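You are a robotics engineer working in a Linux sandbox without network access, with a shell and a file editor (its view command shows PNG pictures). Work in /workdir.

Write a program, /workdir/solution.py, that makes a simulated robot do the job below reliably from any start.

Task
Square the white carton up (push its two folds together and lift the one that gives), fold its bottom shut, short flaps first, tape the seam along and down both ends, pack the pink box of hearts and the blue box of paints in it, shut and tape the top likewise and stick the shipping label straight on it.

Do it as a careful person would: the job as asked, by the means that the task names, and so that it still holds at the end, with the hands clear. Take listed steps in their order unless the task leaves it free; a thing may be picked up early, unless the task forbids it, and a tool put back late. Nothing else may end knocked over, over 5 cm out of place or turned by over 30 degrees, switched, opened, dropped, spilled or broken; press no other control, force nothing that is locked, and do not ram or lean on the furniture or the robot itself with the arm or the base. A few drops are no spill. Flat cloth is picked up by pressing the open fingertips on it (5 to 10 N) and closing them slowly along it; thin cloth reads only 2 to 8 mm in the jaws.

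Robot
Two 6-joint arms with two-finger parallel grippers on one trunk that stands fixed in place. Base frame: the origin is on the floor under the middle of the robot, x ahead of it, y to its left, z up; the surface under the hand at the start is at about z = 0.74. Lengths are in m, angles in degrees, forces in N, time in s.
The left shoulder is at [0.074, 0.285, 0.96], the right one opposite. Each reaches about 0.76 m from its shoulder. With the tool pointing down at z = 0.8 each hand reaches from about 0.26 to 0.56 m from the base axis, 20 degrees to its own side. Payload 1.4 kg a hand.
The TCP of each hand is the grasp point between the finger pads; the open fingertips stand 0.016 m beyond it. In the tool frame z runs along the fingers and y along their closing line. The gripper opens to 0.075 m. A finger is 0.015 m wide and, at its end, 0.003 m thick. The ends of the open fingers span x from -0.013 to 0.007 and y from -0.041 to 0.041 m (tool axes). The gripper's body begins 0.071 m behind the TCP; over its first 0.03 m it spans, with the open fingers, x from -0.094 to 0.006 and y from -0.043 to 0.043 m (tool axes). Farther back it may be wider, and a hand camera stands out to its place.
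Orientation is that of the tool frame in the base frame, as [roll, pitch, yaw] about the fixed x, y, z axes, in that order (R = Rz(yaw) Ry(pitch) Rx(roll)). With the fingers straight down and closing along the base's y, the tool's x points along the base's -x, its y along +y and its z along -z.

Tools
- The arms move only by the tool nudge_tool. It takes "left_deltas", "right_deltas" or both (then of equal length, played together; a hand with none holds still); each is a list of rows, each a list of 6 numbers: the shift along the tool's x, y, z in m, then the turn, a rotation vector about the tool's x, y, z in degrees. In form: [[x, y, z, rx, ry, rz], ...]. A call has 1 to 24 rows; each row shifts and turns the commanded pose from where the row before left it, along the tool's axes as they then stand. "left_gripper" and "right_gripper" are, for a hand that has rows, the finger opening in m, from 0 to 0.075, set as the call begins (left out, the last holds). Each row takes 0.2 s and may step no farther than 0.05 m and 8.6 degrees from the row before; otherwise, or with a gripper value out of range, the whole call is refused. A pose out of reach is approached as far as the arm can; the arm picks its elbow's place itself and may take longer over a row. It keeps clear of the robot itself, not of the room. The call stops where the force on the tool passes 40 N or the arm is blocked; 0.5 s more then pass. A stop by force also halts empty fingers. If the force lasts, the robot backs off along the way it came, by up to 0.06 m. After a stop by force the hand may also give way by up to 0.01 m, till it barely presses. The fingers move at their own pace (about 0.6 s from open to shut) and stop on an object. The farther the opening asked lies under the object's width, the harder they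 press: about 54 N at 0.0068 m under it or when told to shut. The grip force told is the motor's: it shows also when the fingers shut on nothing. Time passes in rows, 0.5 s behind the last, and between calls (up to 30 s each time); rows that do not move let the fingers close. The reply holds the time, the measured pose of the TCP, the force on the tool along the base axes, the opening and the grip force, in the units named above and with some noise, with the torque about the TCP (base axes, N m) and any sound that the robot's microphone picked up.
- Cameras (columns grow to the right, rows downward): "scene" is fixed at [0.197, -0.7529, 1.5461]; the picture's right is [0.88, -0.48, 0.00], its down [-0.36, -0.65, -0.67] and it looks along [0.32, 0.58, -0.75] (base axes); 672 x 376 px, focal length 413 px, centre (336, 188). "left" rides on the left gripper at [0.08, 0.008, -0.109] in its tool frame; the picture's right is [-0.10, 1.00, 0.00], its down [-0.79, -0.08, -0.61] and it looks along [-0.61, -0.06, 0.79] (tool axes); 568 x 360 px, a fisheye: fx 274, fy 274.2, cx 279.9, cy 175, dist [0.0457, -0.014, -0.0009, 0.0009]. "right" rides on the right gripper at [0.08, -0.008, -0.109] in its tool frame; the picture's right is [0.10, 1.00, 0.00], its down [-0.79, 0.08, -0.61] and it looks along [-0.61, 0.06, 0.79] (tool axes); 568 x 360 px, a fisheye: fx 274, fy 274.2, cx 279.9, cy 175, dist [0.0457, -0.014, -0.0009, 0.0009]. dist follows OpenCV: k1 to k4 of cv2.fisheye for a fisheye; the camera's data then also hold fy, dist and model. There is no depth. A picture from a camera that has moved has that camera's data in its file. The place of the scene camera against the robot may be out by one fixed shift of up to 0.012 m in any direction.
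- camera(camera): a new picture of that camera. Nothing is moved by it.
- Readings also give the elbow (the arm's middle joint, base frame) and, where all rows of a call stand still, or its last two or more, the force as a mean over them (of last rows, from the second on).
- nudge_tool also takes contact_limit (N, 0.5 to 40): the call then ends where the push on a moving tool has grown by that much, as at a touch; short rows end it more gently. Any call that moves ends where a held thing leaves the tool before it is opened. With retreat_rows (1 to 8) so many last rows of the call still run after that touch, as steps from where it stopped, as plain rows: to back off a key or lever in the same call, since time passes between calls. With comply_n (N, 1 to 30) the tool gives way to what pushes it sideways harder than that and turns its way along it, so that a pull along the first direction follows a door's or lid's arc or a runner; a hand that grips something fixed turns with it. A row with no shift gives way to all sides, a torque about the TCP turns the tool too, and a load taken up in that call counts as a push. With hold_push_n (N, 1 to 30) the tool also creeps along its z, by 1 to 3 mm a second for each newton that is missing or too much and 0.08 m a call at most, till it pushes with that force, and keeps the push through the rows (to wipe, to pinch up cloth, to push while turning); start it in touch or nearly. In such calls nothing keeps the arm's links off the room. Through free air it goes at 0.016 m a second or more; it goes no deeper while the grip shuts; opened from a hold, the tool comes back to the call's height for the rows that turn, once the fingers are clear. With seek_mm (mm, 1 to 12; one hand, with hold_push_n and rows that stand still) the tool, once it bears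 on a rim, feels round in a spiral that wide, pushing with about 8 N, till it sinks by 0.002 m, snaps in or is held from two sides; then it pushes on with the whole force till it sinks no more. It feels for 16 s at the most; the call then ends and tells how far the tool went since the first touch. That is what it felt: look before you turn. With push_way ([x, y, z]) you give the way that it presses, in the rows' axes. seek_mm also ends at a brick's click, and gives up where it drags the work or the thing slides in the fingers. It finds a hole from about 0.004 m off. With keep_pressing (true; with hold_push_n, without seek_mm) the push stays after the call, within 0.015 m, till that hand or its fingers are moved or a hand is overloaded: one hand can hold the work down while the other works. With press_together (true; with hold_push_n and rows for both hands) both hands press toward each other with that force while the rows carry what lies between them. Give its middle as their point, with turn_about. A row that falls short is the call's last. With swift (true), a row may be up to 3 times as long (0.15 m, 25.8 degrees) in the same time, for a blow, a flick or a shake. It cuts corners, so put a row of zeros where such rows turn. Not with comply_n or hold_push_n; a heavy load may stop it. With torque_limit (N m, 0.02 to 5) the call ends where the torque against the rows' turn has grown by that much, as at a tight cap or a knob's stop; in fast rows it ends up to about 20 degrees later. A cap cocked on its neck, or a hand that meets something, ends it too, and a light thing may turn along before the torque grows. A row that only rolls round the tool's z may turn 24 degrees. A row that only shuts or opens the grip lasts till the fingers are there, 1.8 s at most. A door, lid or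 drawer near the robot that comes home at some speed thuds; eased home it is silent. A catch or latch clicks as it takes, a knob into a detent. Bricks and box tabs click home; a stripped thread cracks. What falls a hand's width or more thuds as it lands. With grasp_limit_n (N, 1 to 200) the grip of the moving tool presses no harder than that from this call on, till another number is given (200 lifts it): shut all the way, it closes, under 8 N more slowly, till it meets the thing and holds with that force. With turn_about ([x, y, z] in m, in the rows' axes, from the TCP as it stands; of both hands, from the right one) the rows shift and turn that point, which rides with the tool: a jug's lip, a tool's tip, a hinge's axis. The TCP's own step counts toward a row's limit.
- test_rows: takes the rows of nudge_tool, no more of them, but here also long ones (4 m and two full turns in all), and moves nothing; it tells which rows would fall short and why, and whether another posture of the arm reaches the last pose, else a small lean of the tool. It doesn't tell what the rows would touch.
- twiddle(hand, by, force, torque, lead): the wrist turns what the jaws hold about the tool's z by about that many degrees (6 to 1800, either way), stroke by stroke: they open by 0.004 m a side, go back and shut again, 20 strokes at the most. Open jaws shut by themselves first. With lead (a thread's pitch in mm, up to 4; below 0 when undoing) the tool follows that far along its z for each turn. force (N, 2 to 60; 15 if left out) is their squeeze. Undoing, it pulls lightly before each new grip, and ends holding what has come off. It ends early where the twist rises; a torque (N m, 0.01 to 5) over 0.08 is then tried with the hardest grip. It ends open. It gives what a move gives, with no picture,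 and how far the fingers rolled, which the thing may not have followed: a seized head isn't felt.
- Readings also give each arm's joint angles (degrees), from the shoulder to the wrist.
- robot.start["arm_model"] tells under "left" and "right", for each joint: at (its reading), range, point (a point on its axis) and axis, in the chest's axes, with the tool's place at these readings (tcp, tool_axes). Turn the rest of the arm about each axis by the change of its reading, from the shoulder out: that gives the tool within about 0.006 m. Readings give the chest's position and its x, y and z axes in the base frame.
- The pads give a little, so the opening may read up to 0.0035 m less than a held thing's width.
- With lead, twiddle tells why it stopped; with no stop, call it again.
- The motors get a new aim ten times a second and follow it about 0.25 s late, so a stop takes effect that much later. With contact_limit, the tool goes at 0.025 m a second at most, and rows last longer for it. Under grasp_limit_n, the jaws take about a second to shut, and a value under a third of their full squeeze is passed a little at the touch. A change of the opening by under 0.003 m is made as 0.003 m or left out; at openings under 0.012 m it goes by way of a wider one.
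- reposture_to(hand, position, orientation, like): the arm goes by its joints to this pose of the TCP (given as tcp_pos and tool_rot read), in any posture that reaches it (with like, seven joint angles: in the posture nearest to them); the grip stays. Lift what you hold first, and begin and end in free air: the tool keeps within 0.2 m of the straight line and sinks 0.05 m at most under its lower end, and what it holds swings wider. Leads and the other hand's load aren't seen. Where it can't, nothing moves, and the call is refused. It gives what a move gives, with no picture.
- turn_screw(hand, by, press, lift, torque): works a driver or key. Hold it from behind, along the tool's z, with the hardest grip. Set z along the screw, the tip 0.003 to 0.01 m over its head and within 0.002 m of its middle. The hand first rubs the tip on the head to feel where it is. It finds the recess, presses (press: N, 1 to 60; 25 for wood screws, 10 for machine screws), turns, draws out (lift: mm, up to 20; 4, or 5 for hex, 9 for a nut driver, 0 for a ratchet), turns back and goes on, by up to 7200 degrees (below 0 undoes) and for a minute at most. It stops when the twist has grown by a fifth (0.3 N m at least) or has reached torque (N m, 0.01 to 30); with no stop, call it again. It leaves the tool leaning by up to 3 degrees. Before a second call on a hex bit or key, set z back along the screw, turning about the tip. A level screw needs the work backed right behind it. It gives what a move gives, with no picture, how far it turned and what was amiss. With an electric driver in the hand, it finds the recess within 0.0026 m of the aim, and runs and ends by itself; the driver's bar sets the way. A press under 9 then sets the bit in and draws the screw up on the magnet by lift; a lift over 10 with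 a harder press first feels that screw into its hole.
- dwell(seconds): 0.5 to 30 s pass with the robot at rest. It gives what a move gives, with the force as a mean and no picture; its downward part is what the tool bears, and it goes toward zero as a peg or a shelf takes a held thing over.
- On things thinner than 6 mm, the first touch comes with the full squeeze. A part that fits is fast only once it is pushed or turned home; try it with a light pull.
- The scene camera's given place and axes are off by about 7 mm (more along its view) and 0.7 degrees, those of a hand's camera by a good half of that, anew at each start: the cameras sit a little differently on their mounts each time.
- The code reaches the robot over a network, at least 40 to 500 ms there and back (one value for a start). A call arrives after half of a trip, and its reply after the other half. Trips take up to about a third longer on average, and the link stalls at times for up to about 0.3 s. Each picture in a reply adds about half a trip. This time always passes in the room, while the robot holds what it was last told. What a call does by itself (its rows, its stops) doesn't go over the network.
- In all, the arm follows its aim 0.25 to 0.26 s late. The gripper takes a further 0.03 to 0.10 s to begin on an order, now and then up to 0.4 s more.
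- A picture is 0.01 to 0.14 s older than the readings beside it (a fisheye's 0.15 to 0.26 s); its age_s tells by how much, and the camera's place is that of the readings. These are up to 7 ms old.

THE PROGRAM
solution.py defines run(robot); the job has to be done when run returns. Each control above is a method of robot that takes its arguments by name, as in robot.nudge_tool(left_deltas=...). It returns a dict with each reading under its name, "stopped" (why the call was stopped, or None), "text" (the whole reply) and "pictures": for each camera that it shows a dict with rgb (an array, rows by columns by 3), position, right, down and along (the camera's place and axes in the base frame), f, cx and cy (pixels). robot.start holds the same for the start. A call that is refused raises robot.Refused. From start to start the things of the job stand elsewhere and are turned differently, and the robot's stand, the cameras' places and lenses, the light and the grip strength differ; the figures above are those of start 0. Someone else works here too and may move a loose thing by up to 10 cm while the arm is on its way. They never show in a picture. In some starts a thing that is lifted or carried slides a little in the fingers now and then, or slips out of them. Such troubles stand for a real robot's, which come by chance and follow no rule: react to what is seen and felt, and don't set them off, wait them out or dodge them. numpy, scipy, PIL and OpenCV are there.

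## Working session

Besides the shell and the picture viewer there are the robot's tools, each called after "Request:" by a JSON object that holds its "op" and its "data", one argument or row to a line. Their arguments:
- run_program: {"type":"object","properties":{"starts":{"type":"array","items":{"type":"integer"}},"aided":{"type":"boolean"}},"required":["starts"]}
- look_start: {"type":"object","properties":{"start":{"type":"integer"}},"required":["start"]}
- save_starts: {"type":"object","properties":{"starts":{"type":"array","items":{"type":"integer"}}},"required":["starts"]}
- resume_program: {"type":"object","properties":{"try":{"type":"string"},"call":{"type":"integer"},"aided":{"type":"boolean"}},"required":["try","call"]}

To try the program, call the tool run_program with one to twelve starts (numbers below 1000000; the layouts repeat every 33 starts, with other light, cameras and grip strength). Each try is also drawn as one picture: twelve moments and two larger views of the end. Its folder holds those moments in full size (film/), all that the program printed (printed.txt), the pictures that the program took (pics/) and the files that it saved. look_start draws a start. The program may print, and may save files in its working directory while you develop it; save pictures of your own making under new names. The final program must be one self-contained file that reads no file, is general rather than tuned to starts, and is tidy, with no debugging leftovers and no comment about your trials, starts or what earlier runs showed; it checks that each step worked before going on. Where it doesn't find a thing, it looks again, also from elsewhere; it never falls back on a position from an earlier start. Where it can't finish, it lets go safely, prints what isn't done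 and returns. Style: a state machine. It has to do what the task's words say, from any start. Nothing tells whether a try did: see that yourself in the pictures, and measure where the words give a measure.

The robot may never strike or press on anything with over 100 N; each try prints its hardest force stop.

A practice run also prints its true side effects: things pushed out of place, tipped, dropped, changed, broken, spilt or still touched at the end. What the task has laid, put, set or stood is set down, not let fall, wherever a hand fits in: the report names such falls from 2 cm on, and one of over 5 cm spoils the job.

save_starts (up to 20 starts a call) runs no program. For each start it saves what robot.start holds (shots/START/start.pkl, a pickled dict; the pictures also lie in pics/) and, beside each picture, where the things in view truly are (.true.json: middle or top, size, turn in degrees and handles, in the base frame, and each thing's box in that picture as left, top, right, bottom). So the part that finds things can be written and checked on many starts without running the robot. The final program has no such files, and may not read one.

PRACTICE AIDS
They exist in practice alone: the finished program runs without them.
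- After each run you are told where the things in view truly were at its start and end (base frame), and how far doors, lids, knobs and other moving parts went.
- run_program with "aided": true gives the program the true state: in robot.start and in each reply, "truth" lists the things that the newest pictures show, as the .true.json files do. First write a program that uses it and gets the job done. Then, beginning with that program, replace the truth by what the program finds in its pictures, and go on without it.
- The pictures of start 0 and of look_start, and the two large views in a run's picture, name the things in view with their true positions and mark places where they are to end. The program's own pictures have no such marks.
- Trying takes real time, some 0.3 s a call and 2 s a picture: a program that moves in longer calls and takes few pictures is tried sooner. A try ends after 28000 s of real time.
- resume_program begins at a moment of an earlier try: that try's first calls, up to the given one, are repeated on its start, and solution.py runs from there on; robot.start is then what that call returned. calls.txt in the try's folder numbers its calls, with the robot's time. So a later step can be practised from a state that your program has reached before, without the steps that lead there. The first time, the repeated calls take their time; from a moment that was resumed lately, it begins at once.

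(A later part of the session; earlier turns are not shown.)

Request:
{"op": "run_program", "data": {
  "starts": [0,1,3,5,6,7],
  "aided": true
}}

```text
start 0: the program ran to its end; ended at 1369 s after 726 calls; force stops 1, the hardest at 40 N; side effects: none; picture: runs/089_start0/film.png
truly, at the start (base frame, m): white carton middle [0.342, -0.257, 0.742], turned -59.0 degrees; pink box of hearts middle [0.338, 0.001, 0.76], turned -50.0 degrees; white carton inside top [0.303, -0.28, 0.813], turned -59.0 degrees; blue box of paints middle [0.336, 0.182, 0.757], turned -81.0 degrees; shipping label middle [0.553, 0.025, 0.815], turned -111.0 degrees; white carton front bottom flap middle [0.268, -0.302, 0.742], turned to 0.0 degrees (shut 90.0, open 0.0); white carton left bottom flap middle [0.255, -0.274, 0.748], turned to 0.0 degrees (shut 90.0, open 0.0); white carton left wall middle [0.326, -0.231, 0.748], turned to 2.0 degrees (shut 90.0, open 0.0); white carton back bottom flap middle [0.34, -0.421, 0.751], turned to 0.0 degrees (shut 90.0, open 0.0); white carton back wall middle [0.414, -0.377, 0.751], turned to 178.0 degrees (shut 90.0, open 0.0); white carton left top flap middle [0.397, -0.189, 0.748], turned to 0.0 degrees (shut 90.0, open 0.0); white carton front top flap middle [0.416, -0.213, 0.742], turned to 0.0 degrees (shut 90.0, open 0.0); white carton back top flap middle [0.488, -0.332, 0.751], turned to 0.0 degrees (shut 90.0, open 0.0); red tape gun middle [0.397, -0.605, 0.769], turned 9.0 degrees; label feeder middle [0.583, 0.013, 0.777], turned -111.0 degrees; carton leaflet middle [0.742, -0.31, 0.873], turned -87.0 degrees
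truly, at the end (base frame, m): white carton middle [0.475, -0.141, 0.792], turned -93.0 degrees; shipping label middle [0.377, -0.135, 0.846], turned 178.0 degrees; white carton left top flap middle [0.406, -0.071, 0.839], turned to 89.9 degrees (shut 90.0, open 0.0); white carton left wall middle [0.408, -0.036, 0.792], turned to 89.9 degrees (shut 90.0, open 0.0); white carton right top flap middle [0.4, -0.204, 0.839], turned to 89.9 degrees (shut 90.0, open 0.0); label feeder middle [0.583, 0.013, 0.777], turned -111.0 degrees; white carton right wall middle [0.399, -0.239, 0.792], turned to 89.9 degrees (shut 90.0, open 0.0); white carton front top flap middle [0.439, -0.139, 0.843], turned to 90.2 degrees (shut 90.0, open 0.0); white carton back top flap middle [0.367, -0.136, 0.843], turned to 90.2 degrees (shut 90.0, open 0.0); red tape gun middle [0.294, -0.49, 0.769], turned 65.0 degrees; white carton back wall middle [0.332, -0.134, 0.792], turned to 90.1 degrees (shut 90.0, open 0.0); carton leaflet middle [0.742, -0.31, 0.873], turned -87.0 degrees
truly, parts that move: white carton front bottom flap turns from 90 (shut) to 0 (open) degrees: 0 at the start, -3.7 to 90.3 on the way, 90 at the end; white carton left bottom flap turns from 90 (shut) to 0 (open) degrees: 0 at the start, 0 to 112.1 on the way, 89.7 at the end; white carton left wall turns from 90 (shut) to 0 (open) degrees: 2 at the start, 2 to 135 on the way, 89.9 at the end; white carton back bottom flap turns from 90 (shut) to 0 (open) degrees: 0 at the start, -1.5 to 90.3 on the way, 90 at the end; white carton back wall turns from 90 (shut) to 0 (open) degrees: 178 at the start, 45 to 178 on the way, 90.1 at the end; white carton left top flap turns from 90 (shut) to 0 (open) degrees: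 0 at the start, -1.9 to 102.8 on the way, 89.9 at the end; white carton front top flap turns from 90 (shut) to 0 (open) degrees: 0 at the start, -1.2 to 90.3 on the way, 90.2 at the end; white carton back top flap turns from 90 (shut) to 0 (open) degrees: 0 at the start, -2.9 to 90.3 on the way, 90.2 at the end
clear_work_place: the pink box slipped out of the hand
Tape at the bottom, on the right wall, the seam and the left wall: [0.059 0.199 0.058] m
pink box seen 0.98 coloured 265
pack: the blue box slipped out of the hand
blue box seen 0.29 coloured 0
blue box seen 0.9 coloured 0
blue box seen 0.89 coloured 0
blue box seen 0.9 coloured 292
Tape at the top, on the right wall, the seam and the left wall: [0.08  0.199 0.08 ] m
stick_label: stopped in row 4 (right hand): the force on the tool passed its limit at 40 N (the readings are from after the stop); the commanded pose is now the measured one

start 1: the program ran to its end; ended at 1678 s after 833 calls; force stops 0; side effects: none; picture: runs/089_start1/film.png
truly, at the start (base frame, m): pink box of hearts middle [0.292, 0.052, 0.76], turned -13.0 degrees; white carton inside top [0.448, -0.078, 0.813], turned -121.0 degrees; blue box of paints middle [0.457, 0.101, 0.757], turned 120.0 degrees; shipping label middle [0.62, 0.117, 0.815], turned -95.0 degrees; white carton back bottom flap middle [0.34, -0.177, 0.751], turned to 0.0 degrees (shut 90.0, open 0.0); white carton right bottom flap middle [0.328, -0.205, 0.744], turned to -0.0 degrees (shut 90.0, open 0.0); white carton back wall middle [0.414, -0.221, 0.751], turned to 178.0 degrees (shut 90.0, open 0.0); white carton right wall middle [0.399, -0.247, 0.744], turned to 2.0 degrees (shut 90.0, open 0.0); white carton front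 bottom flap middle [0.412, -0.057, 0.742], turned to 0.0 degrees (shut 90.0, open 0.0); white carton back top flap middle [0.488, -0.265, 0.751], turned to 0.0 degrees (shut 90.0, open 0.0); white carton left bottom flap middle [0.431, -0.033, 0.748], turned to 0.0 degrees (shut 90.0, open 0.0); white carton left wall middle [0.501, -0.075, 0.748], turned to 2.0 degrees (shut 90.0, open 0.0); white carton front top flap middle [0.56, -0.145, 0.742], turned to 0.0 degrees (shut 90.0, open 0.0); white carton left top flap middle [0.572, -0.117, 0.748], turned to 0.0 degrees (shut 90.0, open 0.0); red tape gun middle [0.396, -0.439, 0.769], turned 9.0 degrees; label feeder middle [0.653, 0.114, 0.777], turned -95.0 degrees
truly, at the end (base frame, m): white carton middle [0.517, -0.113, 0.792], turned -88.0 degrees; shipping label middle [0.416, -0.114, 0.845], turned -178.0 degrees; white carton right top flap middle [0.448, -0.181, 0.839], turned to 90.0 degrees (shut 90.0, open 0.0); red tape gun middle [0.402, -0.437, 0.769], turned 10.0 degrees; white carton right wall middle [0.449, -0.217, 0.792], turned to 89.9 degrees (shut 90.0, open 0.0); white carton back top flap middle [0.409, -0.116, 0.843], turned to 90.3 degrees (shut 90.0, open 0.0); white carton back wall middle [0.374, -0.118, 0.792], turned to 90.1 degrees (shut 90.0, open 0.0); white carton front top flap middle [0.481, -0.114, 0.843], turned to 90.1 degrees (shut 90.0, open 0.0); white carton left wall middle [0.442, -0.013, 0.792], turned to 89.9 degrees (shut 90.0, open 0.0); label feeder middle [0.653, 0.114, 0.777], turned -95.0 degrees; carton leaflet middle [0.763, -0.215, 0.873], turned -88.0 degrees
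truly, parts that move: white carton back bottom flap turns from 90 (shut) to 0 (open) degrees: 0 at the start, -1.7 to 90.3 on the way, 90 at the end; white carton right bottom flap turns from 90 (shut) to 0 (open) degrees: -0 at the start, -0 to 122.2 on the way, 89.7 at the end; white carton back wall turns from 90 (shut) to 0 (open) degrees: 178 at the start, 45 to 178 on the way, 90.1 at the end; white carton right wall turns from 90 (shut) to 0 (open) degrees: 2 at the start, 2 to 135 on the way, 89.9 at the end; white carton front bottom flap turns from 90 (shut) to 0 (open) degrees: 0 at the start, -2.9 to 90.3 on the way, 90 at the end; white carton back top flap turns from 90 (shut) to 0 (open) degrees: 0 at the start, -1.5 to 90.3 on the way, 90.3 at the end; white carton left bottom flap turns from 90 (shut) to 0 (open) degrees: 0 at the start, 0 to 111.5 on the way, 89.7 at the end; white carton left wall turns from 90 (shut) to 0 (open) degrees: 2 at the start, 2 to 135 on the way, 89.9 at the end
tape: the gun slipped out of the hand
Tape at the bottom, on the right wall, the seam and the left wall: [0.059 0.199 0.061] m
pink box seen 0.98 coloured 238
blue box seen 0.9 coloured 297
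Tape at the top, on the right wall, the seam and the left wall: [0.08  0.163 0.08 ] m
Tape at the top, on the right wall, the seam and the left wall: [0.08  0.199 0.08 ] m
The job is done.

start 3: the program ran to its end; ended at 441 s after 216 calls; force stops 0; side effects: none; picture: runs/089_start3/film.png
truly, at the start (base frame, m): white carton middle [0.429, -0.07, 0.742], turned -90.0 degrees; pink box of hearts middle [0.467, 0.134, 0.76], turned 26.0 degrees; white carton inside top [0.384, -0.07, 0.813], turned -90.0 degrees; blue box of paints middle [0.413, 0.307, 0.757], turned 157.0 degrees; shipping label middle [0.587, 0.17, 0.815], turned -90.0 degrees; white carton left bottom flap middle [0.347, -0.04, 0.748], turned to 0.0 degrees (shut 90.0, open 0.0); white carton front bottom flap middle [0.343, -0.07, 0.742], turned to 0.0 degrees (shut 90.0, open 0.0); white carton back bottom flap middle [0.343, -0.21, 0.751], turned to 0.0 degrees (shut 90.0, open 0.0); white carton left wall middle [0.429, -0.04, 0.748], turned to 2.0 degrees (shut 90.0, open 0.0); white carton back wall middle [0.429, -0.21, 0.751], turned to 178.0 degrees (shut 90.0, open 0.0); white carton left top flap middle [0.511, -0.04, 0.748], turned to 0.0 degrees (shut 90.0, open 0.0); white carton front top flap middle [0.515, -0.07, 0.742], turned to 0.0 degrees (shut 90.0, open 0.0); white carton back top flap middle [0.515, -0.21, 0.751], turned to 0.0 degrees (shut 90.0, open 0.0)
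truly, at the end (base frame, m): white carton middle [0.376, -0.076, 0.861], turned -83.0 degrees; pink box of hearts middle [0.405, 0.358, 0.76], turned 36.0 degrees; white carton inside top [0.447, -0.067, 0.906], turned -83.0 degrees; blue box of paints middle [0.303, 0.343, 0.757], turned 19.0 degrees; shipping label middle [0.587, 0.17, 0.815], turned -90.0 degrees; white carton left bottom flap middle [0.438, -0.002, 0.923], turned to 64.7 degrees (shut 90.0, open 0.0); white carton back bottom flap middle [0.52, -0.065, 0.948], turned to -1.5 degrees (shut 90.0, open 0.0); white carton left wall middle [0.435, 0.031, 0.861], turned to 87.1 degrees (shut 90.0, open 0.0); white carton back wall middle [0.519, -0.065, 0.861], turned to 92.9 degrees (shut 90.0, open 0.0); white carton front bottom flap middle [0.375, -0.076, 0.948], turned to -1.4 degrees (shut 90.0, open 0.0); white carton right bottom flap middle [0.457, -0.14, 0.924], turned to 64.4 degrees (shut 90.0, open 0.0); white carton left top flap middle [0.435, 0.031, 0.779], turned to 0.0 degrees (shut 90.0, open 0.0); white carton right wall middle [0.46, -0.172, 0.861], turned to 87.1 degrees (shut 90.0, open 0.0); white carton back top flap middle [0.519, -0.065, 0.775], turned to 0.3 degrees (shut 90.0, open 0.0); white carton front top flap middle [0.376, -0.076, 0.775], turned to 1.0 degrees (shut 90.0, open 0.0); label feeder middle [0.62, 0.17, 0.777], turned -90.0 degrees
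truly, parts that move: white carton left bottom flap turns from 90 (shut) to 0 (open) degrees: 0 at the start, 0 to 123.4 on the way, 64.7 at the end; white carton front bottom flap turns from 90 (shut) to 0 (open) degrees: 0 at the start, -2 to 0.1 on the way, -1.4 at the end; white carton back bottom flap turns from 90 (shut) to 0 (open) degrees: 0 at the start, -1.5 to 0 on the way, -1.5 at the end; white carton left wall turns from 90 (shut) to 0 (open) degrees: 2 at the start, 2 to 135 on the way, 87.1 at the end; white carton back wall turns from 90 (shut) to 0 (open) degrees: 178 at the start, 45 to 178 on the way, 92.9 at the end; white carton left top flap turns from 90 (shut) to 0 (open) degrees: 0 at the start, 0 to 0 on the way, 0 at the end; white carton front top flap turns from 90 (shut) to 0 (open) degrees: 0 at the start, -0.3 to 1.8 on the way, 1 at the end; white carton back top flap turns from 90 (shut) to 0 (open) degrees: 0 at the start, 0 to 2.2 on the way, 0.3 at the end
fold_long_flaps: the right hand cannot reach [ 0.42 -0.2   1.02]
fold_long_flaps: the right hand cannot reach [ 0.39 -0.22  1.04]
fold_long_flaps: the right hand cannot reach [ 0.39 -0.22  1.06]

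start 5: the program ran to its end; ended at 770 s after 397 calls; force stops 0; side effects: none; picture: runs/089_start5/film.png
truly, at the start (base frame, m): white carton middle [0.321, -0.073, 0.742], turned -63.0 degrees; pink box of hearts middle [0.363, 0.114, 0.76], turned 124.0 degrees; white carton inside top [0.281, -0.093, 0.813], turned -63.0 degrees; blue box of paints middle [0.402, 0.269, 0.757], turned -107.0 degrees; shipping label middle [0.514, 0.172, 0.815], turned -85.0 degrees; white carton front bottom flap middle [0.244, -0.112, 0.742], turned to 0.0 degrees (shut 90.0, open 0.0); white carton back wall middle [0.385, -0.197, 0.751], turned to 178.0 degrees (shut 90.0, open 0.0); white carton back bottom flap middle [0.309, -0.236, 0.751], turned to 0.0 degrees (shut 90.0, open 0.0); white carton left bottom flap middle [0.234, -0.084, 0.748], turned to 0.0 degrees (shut 90.0, open 0.0); white carton left wall middle [0.307, -0.046, 0.748], turned to 2.0 degrees (shut 90.0, open 0.0); white carton front top flap middle [0.397, -0.033, 0.742], turned to 0.0 degrees (shut 90.0, open 0.0); white carton left top flap middle [0.38, -0.008, 0.748], turned to 0.0 degrees (shut 90.0, open 0.0); white carton back top flap middle [0.462, -0.157, 0.751], turned to 0.0 degrees (shut 90.0, open 0.0); red tape gun middle [0.426, -0.415, 0.769], turned 19.0 degrees; label feeder middle [0.547, 0.175, 0.777], turned -85.0 degrees; carton leaflet middle [0.728, -0.168, 0.873], turned -89.0 degrees
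truly, at the end (base frame, m): white carton middle [0.381, -0.08, 0.861], turned -89.0 degrees; pink box of hearts middle [0.382, 0.336, 0.76], turned 35.0 degrees; white carton inside top [0.453, -0.079, 0.906], turned -89.0 degrees; blue box of paints middle [0.281, 0.337, 0.757], turned -144.0 degrees; shipping label middle [0.514, 0.172, 0.815], turned -85.0 degrees; white carton front bottom flap middle [0.417, -0.079, 0.912], turned to 90.3 degrees (shut 90.0, open 0.0); white carton left bottom flap middle [0.452, -0.012, 0.908], turned to 89.9 degrees (shut 90.0, open 0.0); white carton left wall middle [0.452, 0.023, 0.861], turned to 89.9 degrees (shut 90.0, open 0.0); white carton back bottom flap middle [0.489, -0.078, 0.912], turned to 90.1 degrees (shut 90.0, open 0.0); white carton right bottom flap middle [0.454, -0.145, 0.908], turned to 89.9 degrees (shut 90.0, open 0.0); white carton front top flap middle [0.382, -0.08, 0.775], turned to 1.1 degrees (shut 90.0, open 0.0); white carton left top flap middle [0.452, 0.023, 0.779], turned to 1.1 degrees (shut 90.0, open 0.0); white carton back wall middle [0.525, -0.077, 0.861], turned to 90.1 degrees (shut 90.0, open 0.0); white carton right wall middle [0.455, -0.18, 0.861], turned to 89.9 degrees (shut 90.0, open 0.0); red tape gun middle [0.55, -0.705, 0.789], turned 89.0 degrees; white carton right top flap middle [0.455, -0.18, 0.779], turned to 0.0 degrees (shut 90.0, open 0.0)
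truly, parts that move: white carton front bottom flap turns from 90 (shut) to 0 (open) degrees: 0 at the start, 0 to 90.3 on the way, 90.3 at the end; white carton back wall turns from 90 (shut) to 0 (open) degrees: 178 at the start, 45 to 178 on the way, 90.1 at the end; white carton back bottom flap turns from 90 (shut) to 0 (open) degrees: 0 at the start, -0.3 to 90.3 on the way, 90.1 at the end; white carton left bottom flap turns from 90 (shut) to 0 (open) degrees: 0 at the start, 0 to 121.9 on the way, 89.9 at the end; white carton left wall turns from 90 (shut) to 0 (open) degrees: 2 at the start, 2 to 135.1 on the way, 89.9 at the end; white carton front top flap turns from 90 (shut) to 0 (open) degrees: 0 at the start, -0.9 to 2.2 on the way, 1.1 at the end; white carton left top flap turns from 90 (shut) to 0 (open) degrees: 0 at the start, 0 to 4.2 on the way, 1.1 at the end; white carton back top flap turns from 90 (shut) to 0 (open) degrees: 0 at the start, 0 to 1.6 on the way, 0.9 at the end
tape: the gun slipped out of the hand
tape: the gun slipped out of the hand
recover: the gun was not found

start 6: the program ran to its end; ended at 292 s after 172 calls; force stops 0; side effects: none; picture: runs/089_start6/film.png
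truly, at the start (base frame, m): white carton middle [0.382, -0.179, 0.742], turned -94.0 degrees; pink box of hearts middle [0.354, 0.009, 0.76], turned -123.0 degrees; white carton inside top [0.337, -0.176, 0.813], turned -94.0 degrees; blue box of paints middle [0.414, 0.197, 0.757], turned 116.0 degrees; shipping label middle [0.553, 0.015, 0.815], turned -106.0 degrees; white carton front bottom flap middle [0.295, -0.173, 0.742], turned to 0.0 degrees (shut 90.0, open 0.0); white carton left bottom flap middle [0.301, -0.143, 0.748], turned to 0.0 degrees (shut 90.0, open 0.0); white carton left wall middle [0.384, -0.149, 0.748], turned to 2.0 degrees (shut 90.0, open 0.0); white carton back bottom flap middle [0.286, -0.313, 0.751], turned to 0.0 degrees (shut 90.0, open 0.0); white carton back wall middle [0.372, -0.319, 0.751], turned to 178.0 degrees (shut 90.0, open 0.0); white carton right bottom flap middle [0.287, -0.343, 0.744], turned to -0.0 degrees (shut 90.0, open 0.0); white carton right wall middle [0.37, -0.349, 0.744], turned to 2.0 degrees (shut 90.0, open 0.0); white carton left top flap middle [0.466, -0.155, 0.748], turned to 0.0 degrees (shut 90.0, open 0.0); white carton front top flap middle [0.468, -0.185, 0.742], turned to 0.0 degrees (shut 90.0, open 0.0); white carton back top flap middle [0.458, -0.325, 0.751], turned to 0.0 degrees (shut 90.0, open 0.0); white carton right top flap middle [0.452, -0.354, 0.744], turned to -0.0 degrees (shut 90.0, open 0.0)
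truly, at the end (base frame, m): white carton middle [0.357, 0.015, 0.742], turned -99.0 degrees; pink box of hearts middle [0.449, 0.324, 0.76], turned 179.0 degrees; blue box of paints middle [0.328, 0.323, 0.757], turned 54.0 degrees; shipping label middle [0.553, 0.015, 0.815], turned -106.0 degrees; white carton back bottom flap middle [0.269, 0.014, 0.885], turned to 0.0 degrees (shut 90.0, open 0.0); white carton back wall middle [0.355, 0.0, 0.885], turned to 96.5 degrees (shut 90.0, open 0.0); white carton left bottom flap middle [0.291, 0.121, 0.813], turned to 0.0 degrees (shut 90.0, open 0.0); white carton left wall middle [0.372, 0.108, 0.813], turned to 83.5 degrees (shut 90.0, open 0.0); white carton right wall middle [0.34, -0.093, 0.813], turned to 83.5 degrees (shut 90.0, open 0.0); white carton back top flap middle [0.44, -0.014, 0.885], turned to 0.0 degrees (shut 90.0, open 0.0); white carton right top flap middle [0.421, -0.106, 0.813], turned to 0.2 degrees (shut 90.0, open 0.0); white carton right bottom flap middle [0.258, -0.08, 0.813], turned to 0.1 degrees (shut 90.0, open 0.0); white carton left top flap middle [0.454, 0.095, 0.813], turned to 0.0 degrees (shut 90.0, open 0.0); white carton front bottom flap middle [0.272, 0.029, 0.742], turned to 0.8 degrees (shut 90.0, open 0.0); white carton front top flap middle [0.442, 0.001, 0.742], turned to 0.6 degrees (shut 90.0, open 0.0); label feeder middle [0.585, 0.006, 0.777], turned -106.0 degrees
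truly, parts that move: white carton front bottom flap turns from 90 (shut) to 0 (open) degrees: 0 at the start, 0 to 0.8 on the way, 0.8 at the end; white carton left bottom flap turns from 90 (shut) to 0 (open) degrees: 0 at the start, 0 to 0 on the way, 0 at the end; white carton left wall turns from 90 (shut) to 0 (open) degrees: 2 at the start, 2 to 135 on the way, 83.5 at the end; white carton back bottom flap turns from 90 (shut) to 0 (open) degrees: 0 at the start, 0 to 0 on the way, 0 at the end; white carton back wall turns from 90 (shut) to 0 (open) degrees: 178 at the start, 45 to 178 on the way, 96.5 at the end; white carton right bottom flap turns from 90 (shut) to 0 (open) degrees: -0 at the start, -0 to 0.1 on the way, 0.1 at the end; white carton right wall turns from 90 (shut) to 0 (open) degrees: 2 at the start, 2 to 135 on the way, 83.5 at the end; white carton left top flap turns from 90 (shut) to 0 (open) degrees: 0 at the start, 0 to 0 on the way, 0 at the end
place_sheet: a hand fell short of its way
stand_up: the carton is out of reach
stand_up: the carton is out of reach

start 7: the program ran to its end; ended at 338 s after 185 calls; force stops 0; side effects: none; picture: runs/089_start7/film.png
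truly, at the start (base frame, m): white carton middle [0.374, -0.249, 0.742], turned -64.0 degrees; pink box of hearts middle [0.434, -0.015, 0.76], turned 98.0 degrees; white carton inside top [0.334, -0.269, 0.813], turned -64.0 degrees; blue box of paints middle [0.421, 0.135, 0.757], turned 21.0 degrees; shipping label middle [0.606, 0.067, 0.815], turned -114.0 degrees; white carton left bottom flap middle [0.287, -0.259, 0.748], turned to 0.0 degrees (shut 90.0, open 0.0); white carton front bottom flap middle [0.297, -0.288, 0.742], turned to 0.0 degrees (shut 90.0, open 0.0); white carton left wall middle [0.361, -0.222, 0.748], turned to 2.0 degrees (shut 90.0, open 0.0); white carton back bottom flap middle [0.359, -0.413, 0.751], turned to 0.0 degrees (shut 90.0, open 0.0); white carton back wall middle [0.436, -0.375, 0.751], turned to 178.0 degrees (shut 90.0, open 0.0); white carton left top flap middle [0.434, -0.186, 0.748], turned to 0.0 degrees (shut 90.0, open 0.0); white carton front top flap middle [0.451, -0.211, 0.742], turned to 0.0 degrees (shut 90.0, open 0.0); white carton back top flap middle [0.514, -0.336, 0.751], turned to 0.0 degrees (shut 90.0, open 0.0); red tape gun middle [0.453, -0.576, 0.769], turned 31.0 degrees
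truly, at the end (base frame, m): white carton middle [0.382, -0.024, 0.742], turned -86.0 degrees; blue box of paints middle [0.324, 0.293, 0.757], turned 90.0 degrees; shipping label middle [0.606, 0.067, 0.815], turned -114.0 degrees; white carton right wall middle [0.39, -0.128, 0.814], turned to 88.0 degrees (shut 90.0, open 0.0); white carton left wall middle [0.375, 0.075, 0.814], turned to 88.0 degrees (shut 90.0, open 0.0); white carton right bottom flap middle [0.308, -0.134, 0.813], turned to 0.0 degrees (shut 90.0, open 0.0); white carton left bottom flap middle [0.293, 0.069, 0.814], turned to 0.0 degrees (shut 90.0, open 0.0); white carton right top flap middle [0.472, -0.122, 0.813], turned to -0.0 degrees (shut 90.0, open 0.0); white carton left top flap middle [0.457, 0.081, 0.814], turned to 0.0 degrees (shut 90.0, open 0.0); white carton back wall middle [0.383, -0.029, 0.885], turned to 92.0 degrees (shut 90.0, open 0.0); white carton back bottom flap middle [0.297, -0.035, 0.885], turned to 0.0 degrees (shut 90.0, open 0.0); white carton back top flap middle [0.469, -0.023, 0.885], turned to 0.0 degrees (shut 90.0, open 0.0); white carton front bottom flap middle [0.296, -0.031, 0.742], turned to 0.1 degrees (shut 90.0, open 0.0); white carton front top flap middle [0.469, -0.018, 0.742], turned to 0.2 degrees (shut 90.0, open 0.0); label feeder middle [0.637, 0.054, 0.777], turned -114.0 degrees; carton leaflet middle [0.774, -0.298, 0.873], turned -98.0 degrees
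truly, parts that move: white carton left bottom flap turns from 90 (shut) to 0 (open) degrees: 0 at the start, 0 to 0 on the way, 0 at the end; white carton front bottom flap turns from 90 (shut) to 0 (open) degrees: 0 at the start, 0 to 0.1 on the way, 0.1 at the end; white carton left wall turns from 90 (shut) to 0 (open) degrees: 2 at the start, 2 to 135.1 on the way, 88 at the end; white carton back bottom flap turns from 90 (shut) to 0 (open) degrees: 0 at the start, 0 to 0 on the way, 0 at the end; white carton back wall turns from 90 (shut) to 0 (open) degrees: 178 at the start, 45 to 178 on the way, 92 at the end; white carton left top flap turns from 90 (shut) to 0 (open) degrees: 0 at the start, 0 to 0 on the way, 0 at the end; white carton front top flap turns from 90 (shut) to 0 (open) degrees: 0 at the start, 0 to 0.2 on the way, 0.2 at the end; white carton back top flap turns from 90 (shut) to 0 (open) degrees: 0 at the start, 0 to 0 on the way, 0 at the end
stand_up: the right hand cannot reach [ 0.4  -0.14  0.81]
stand_up: the carton is out of reach
stand_up: the carton is out of reach
```

```bash
cd /workdir && ./sm 089; sort -k2 -n mem.txt | tail -2
```

```text
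## runs/089_start0
0:survey 
!! SETBACK Slipped the pink box slipped out of the hand [('clear_work_place', 2263), ('shift', 1581), ('put', 1530), ('travel', 639), ('move', 515), ('after_stop', 532)]
57:recover 83:place_sheet 94:place_sheet 107:place_sheet 120:place_sheet 120:open_sheet 149:square_up 167:square_up 167:stand_up 187:place_carton 205:fold_short_flaps 227:place_carton 244:fold_long_flaps 262:press_long_flaps 272:take_gun 291:take_gun 302:tape 365:check_tape 372:turn_over 389:turn_over 412:pack 436:pack 
!! SETBACK Slipped the blue box slipped out of the hand [('pack', 2391), ('pack', 1595), ('pick', 1519), ('go', 1492), ('move', 515), ('after_stop', 532)]
445:recover 464:pack 487:pack 491:place_carton 509:fold_short_flaps 531:fold_long_flaps 549:press_long_flaps 559:place_carton 577:take_gun 590:tape 651:check_tape 656:peel_label 676:stick_label 
!! SETBACK Setback stopped in row 4 (right hand): the force on the tool passed its limit at 40 N (the readings are from after the stop); the commanded pose is now the measured one [('stick_label', 2402), ('smooth', 2229), ('dab', 2206), ('move', 515), ('after_
700:recover 709:peel_label 
!! SETBACK Setback the label was not found [('peel_label', 2397), ('peel', 2187), ('find', 1387)]

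## runs/089_start1
0:survey 65:place_sheet 78:place_sheet 78:open_sheet 109:square_up 112:place_sheet 127:place_sheet 127:open_sheet 155:square_up 173:square_up 173:stand_up 194:fold_short_flaps 216:fold_long_flaps 234:place_carton 251:press_long_flaps 263:take_gun 281:take_gun 292:tape 
!! SETBACK Slipped the gun slipped out of the hand [('tape', 2358), ('lay', 2135), ('hold_flaps', 2071), ('travel', 639), ('move', 515), ('after_stop', 532)]
293:recover 305:take_gun 324:take_gun 333:tape 394:check_tape 400:turn_over 417:turn_over 441:pack 465:pack 486:pack 490:place_carton 509:fold_short_flaps 531:fold_long_flaps 552:place_carton 571:press_long_flaps 584:place_carton 603:take_gun 613:tape 673:check_tape 678:take_gun 689:tape 749:check_tape 758:peel_label 778:stick_label 812:check_label 812:put_gun_back 830:put_gun_back 830:finish 
## runs/089_start3
0:survey 64:place_sheet 77:place_sheet 77:open_sheet 105:square_up 123:square_up 123:stand_up 144:place_carton 162:fold_short_flaps 184:fold_long_flaps 
!! SETBACK Setback the right hand cannot reach [ 0.42 -0.2   1.02] [('fold_long_flaps', 2338), ('long_flaps', 1966), ('travel', 639), ('move', 509), ('poses', 486), ('commands', 416)]
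184:recover 194:fold_long_flaps 
!! SETBACK Setback the right hand cannot reach [ 0.39 -0.22  1.04] [('fold_long_flaps', 2338), ('long_flaps', 1966), ('travel', 639), ('move', 509), ('poses', 486), ('commands', 416)]
195:recover 203:fold_long_flaps 
!! SETBACK Setback the right hand cannot reach [ 0.39 -0.22  1.06] [('fold_long_flaps', 2338), ('long_flaps', 1966), ('travel', 639), ('move', 509), ('poses', 486), ('commands', 416)]
205:recover 215:fold_long_flaps 
!! SETBACK Setback the right hand cannot reach [ 0.43 -0.21  1.06] [('fold_long_flaps', 2338), ('long_flaps', 1966), ('travel', 639), ('move', 509), ('poses', 486), ('commands', 416)]

## runs/089_start5
0:survey 66:place_sheet 79:place_sheet 79:open_sheet 112:square_up 130:square_up 130:stand_up 147:square_up 147:stand_up 164:place_carton 182:fold_short_flaps 204:fold_long_flaps 222:press_long_flaps 232:place_carton 249:take_gun 267:take_gun 278:tape 
!! SETBACK Slipped the gun slipped out of the hand [('tape', 2358), ('lay', 2135), ('hold_flaps', 2071), ('travel', 639), ('move', 515), ('after_stop', 532)]
279:recover 290:take_gun 299:tape 
!! SETBACK Slipped the gun slipped out of the hand [('tape', 2359), ('put_down', 1539), ('put', 1530), ('travel', 639), ('move', 515), ('after_stop', 532)]
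351:recover 
!! SETBACK Setback the gun was not found [('recover', 2439), ('take_stock', 1331), ('find', 1387)]
375:recover 
!! SETBACK Setback the gun was not found [('recover', 2439), ('take_stock', 1331), ('find', 1387)]

## runs/089_start6
0:survey 64:place_sheet 
!! SETBACK Setback a hand fell short of its way [('place_sheet', 2269), ('slide_sheet', 1762), ('move', 515), ('after_stop', 539)]
72:recover 79:place_sheet 92:place_sheet 105:place_sheet 105:open_sheet 136:square_up 155:square_up 155:stand_up 
!! SETBACK Setback the carton is out of reach [('stand_up', 2305), ('stand_up', 1873), ('tumble', 1847)]
155:recover 164:square_up 164:stand_up 
!! SETBACK Setback the carton is out of reach [('stand_up', 2305), ('stand_up', 1873), ('tumble', 1847)]
164:recover 172:square_up 172:stand_up 
!! SETBACK Setback the carton is out of reach [('stand_up', 2305), ('stand_up', 1873), ('tumble', 1847)]

## runs/089_start7
0:survey 66:place_sheet 77:place_sheet 90:place_sheet 103:place_sheet 103:open_sheet 131:square_up 149:square_up 149:stand_up 
!! SETBACK Setback the right hand cannot reach [ 0.4  -0.14  0.81] [('stand_up', 2305), ('stand_up', 1873), ('tumble', 1849), ('move', 509), ('poses', 486), ('commands', 416)]
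153:recover 165:square_up 165:stand_up 
!! SETBACK Setback the carton is out of reach [('stand_up', 2305), ('stand_up', 1873), ('tumble', 1847)]
165:recover 172:square_up 172:stand_up 
!! SETBACK Setback the carton is out of reach [('stand_up', 2305), ('stand_up', 1873), ('tumble', 1847)]
172:recover 180:square_up 180:stand_up 
!! SETBACK Setback the right hand cannot reach [ 0.39 -0.15  0.82] [('stand_up', 2305), ('stand_up', 1873), ('tumble', 1849), ('move', 509), ('poses', 486), ('commands', 416)]

18:32:56 1284 0.74 0.78 0.44 2/158 12699
18:30:56 1312 1.43 0.86 0.42 2/158 12674
```

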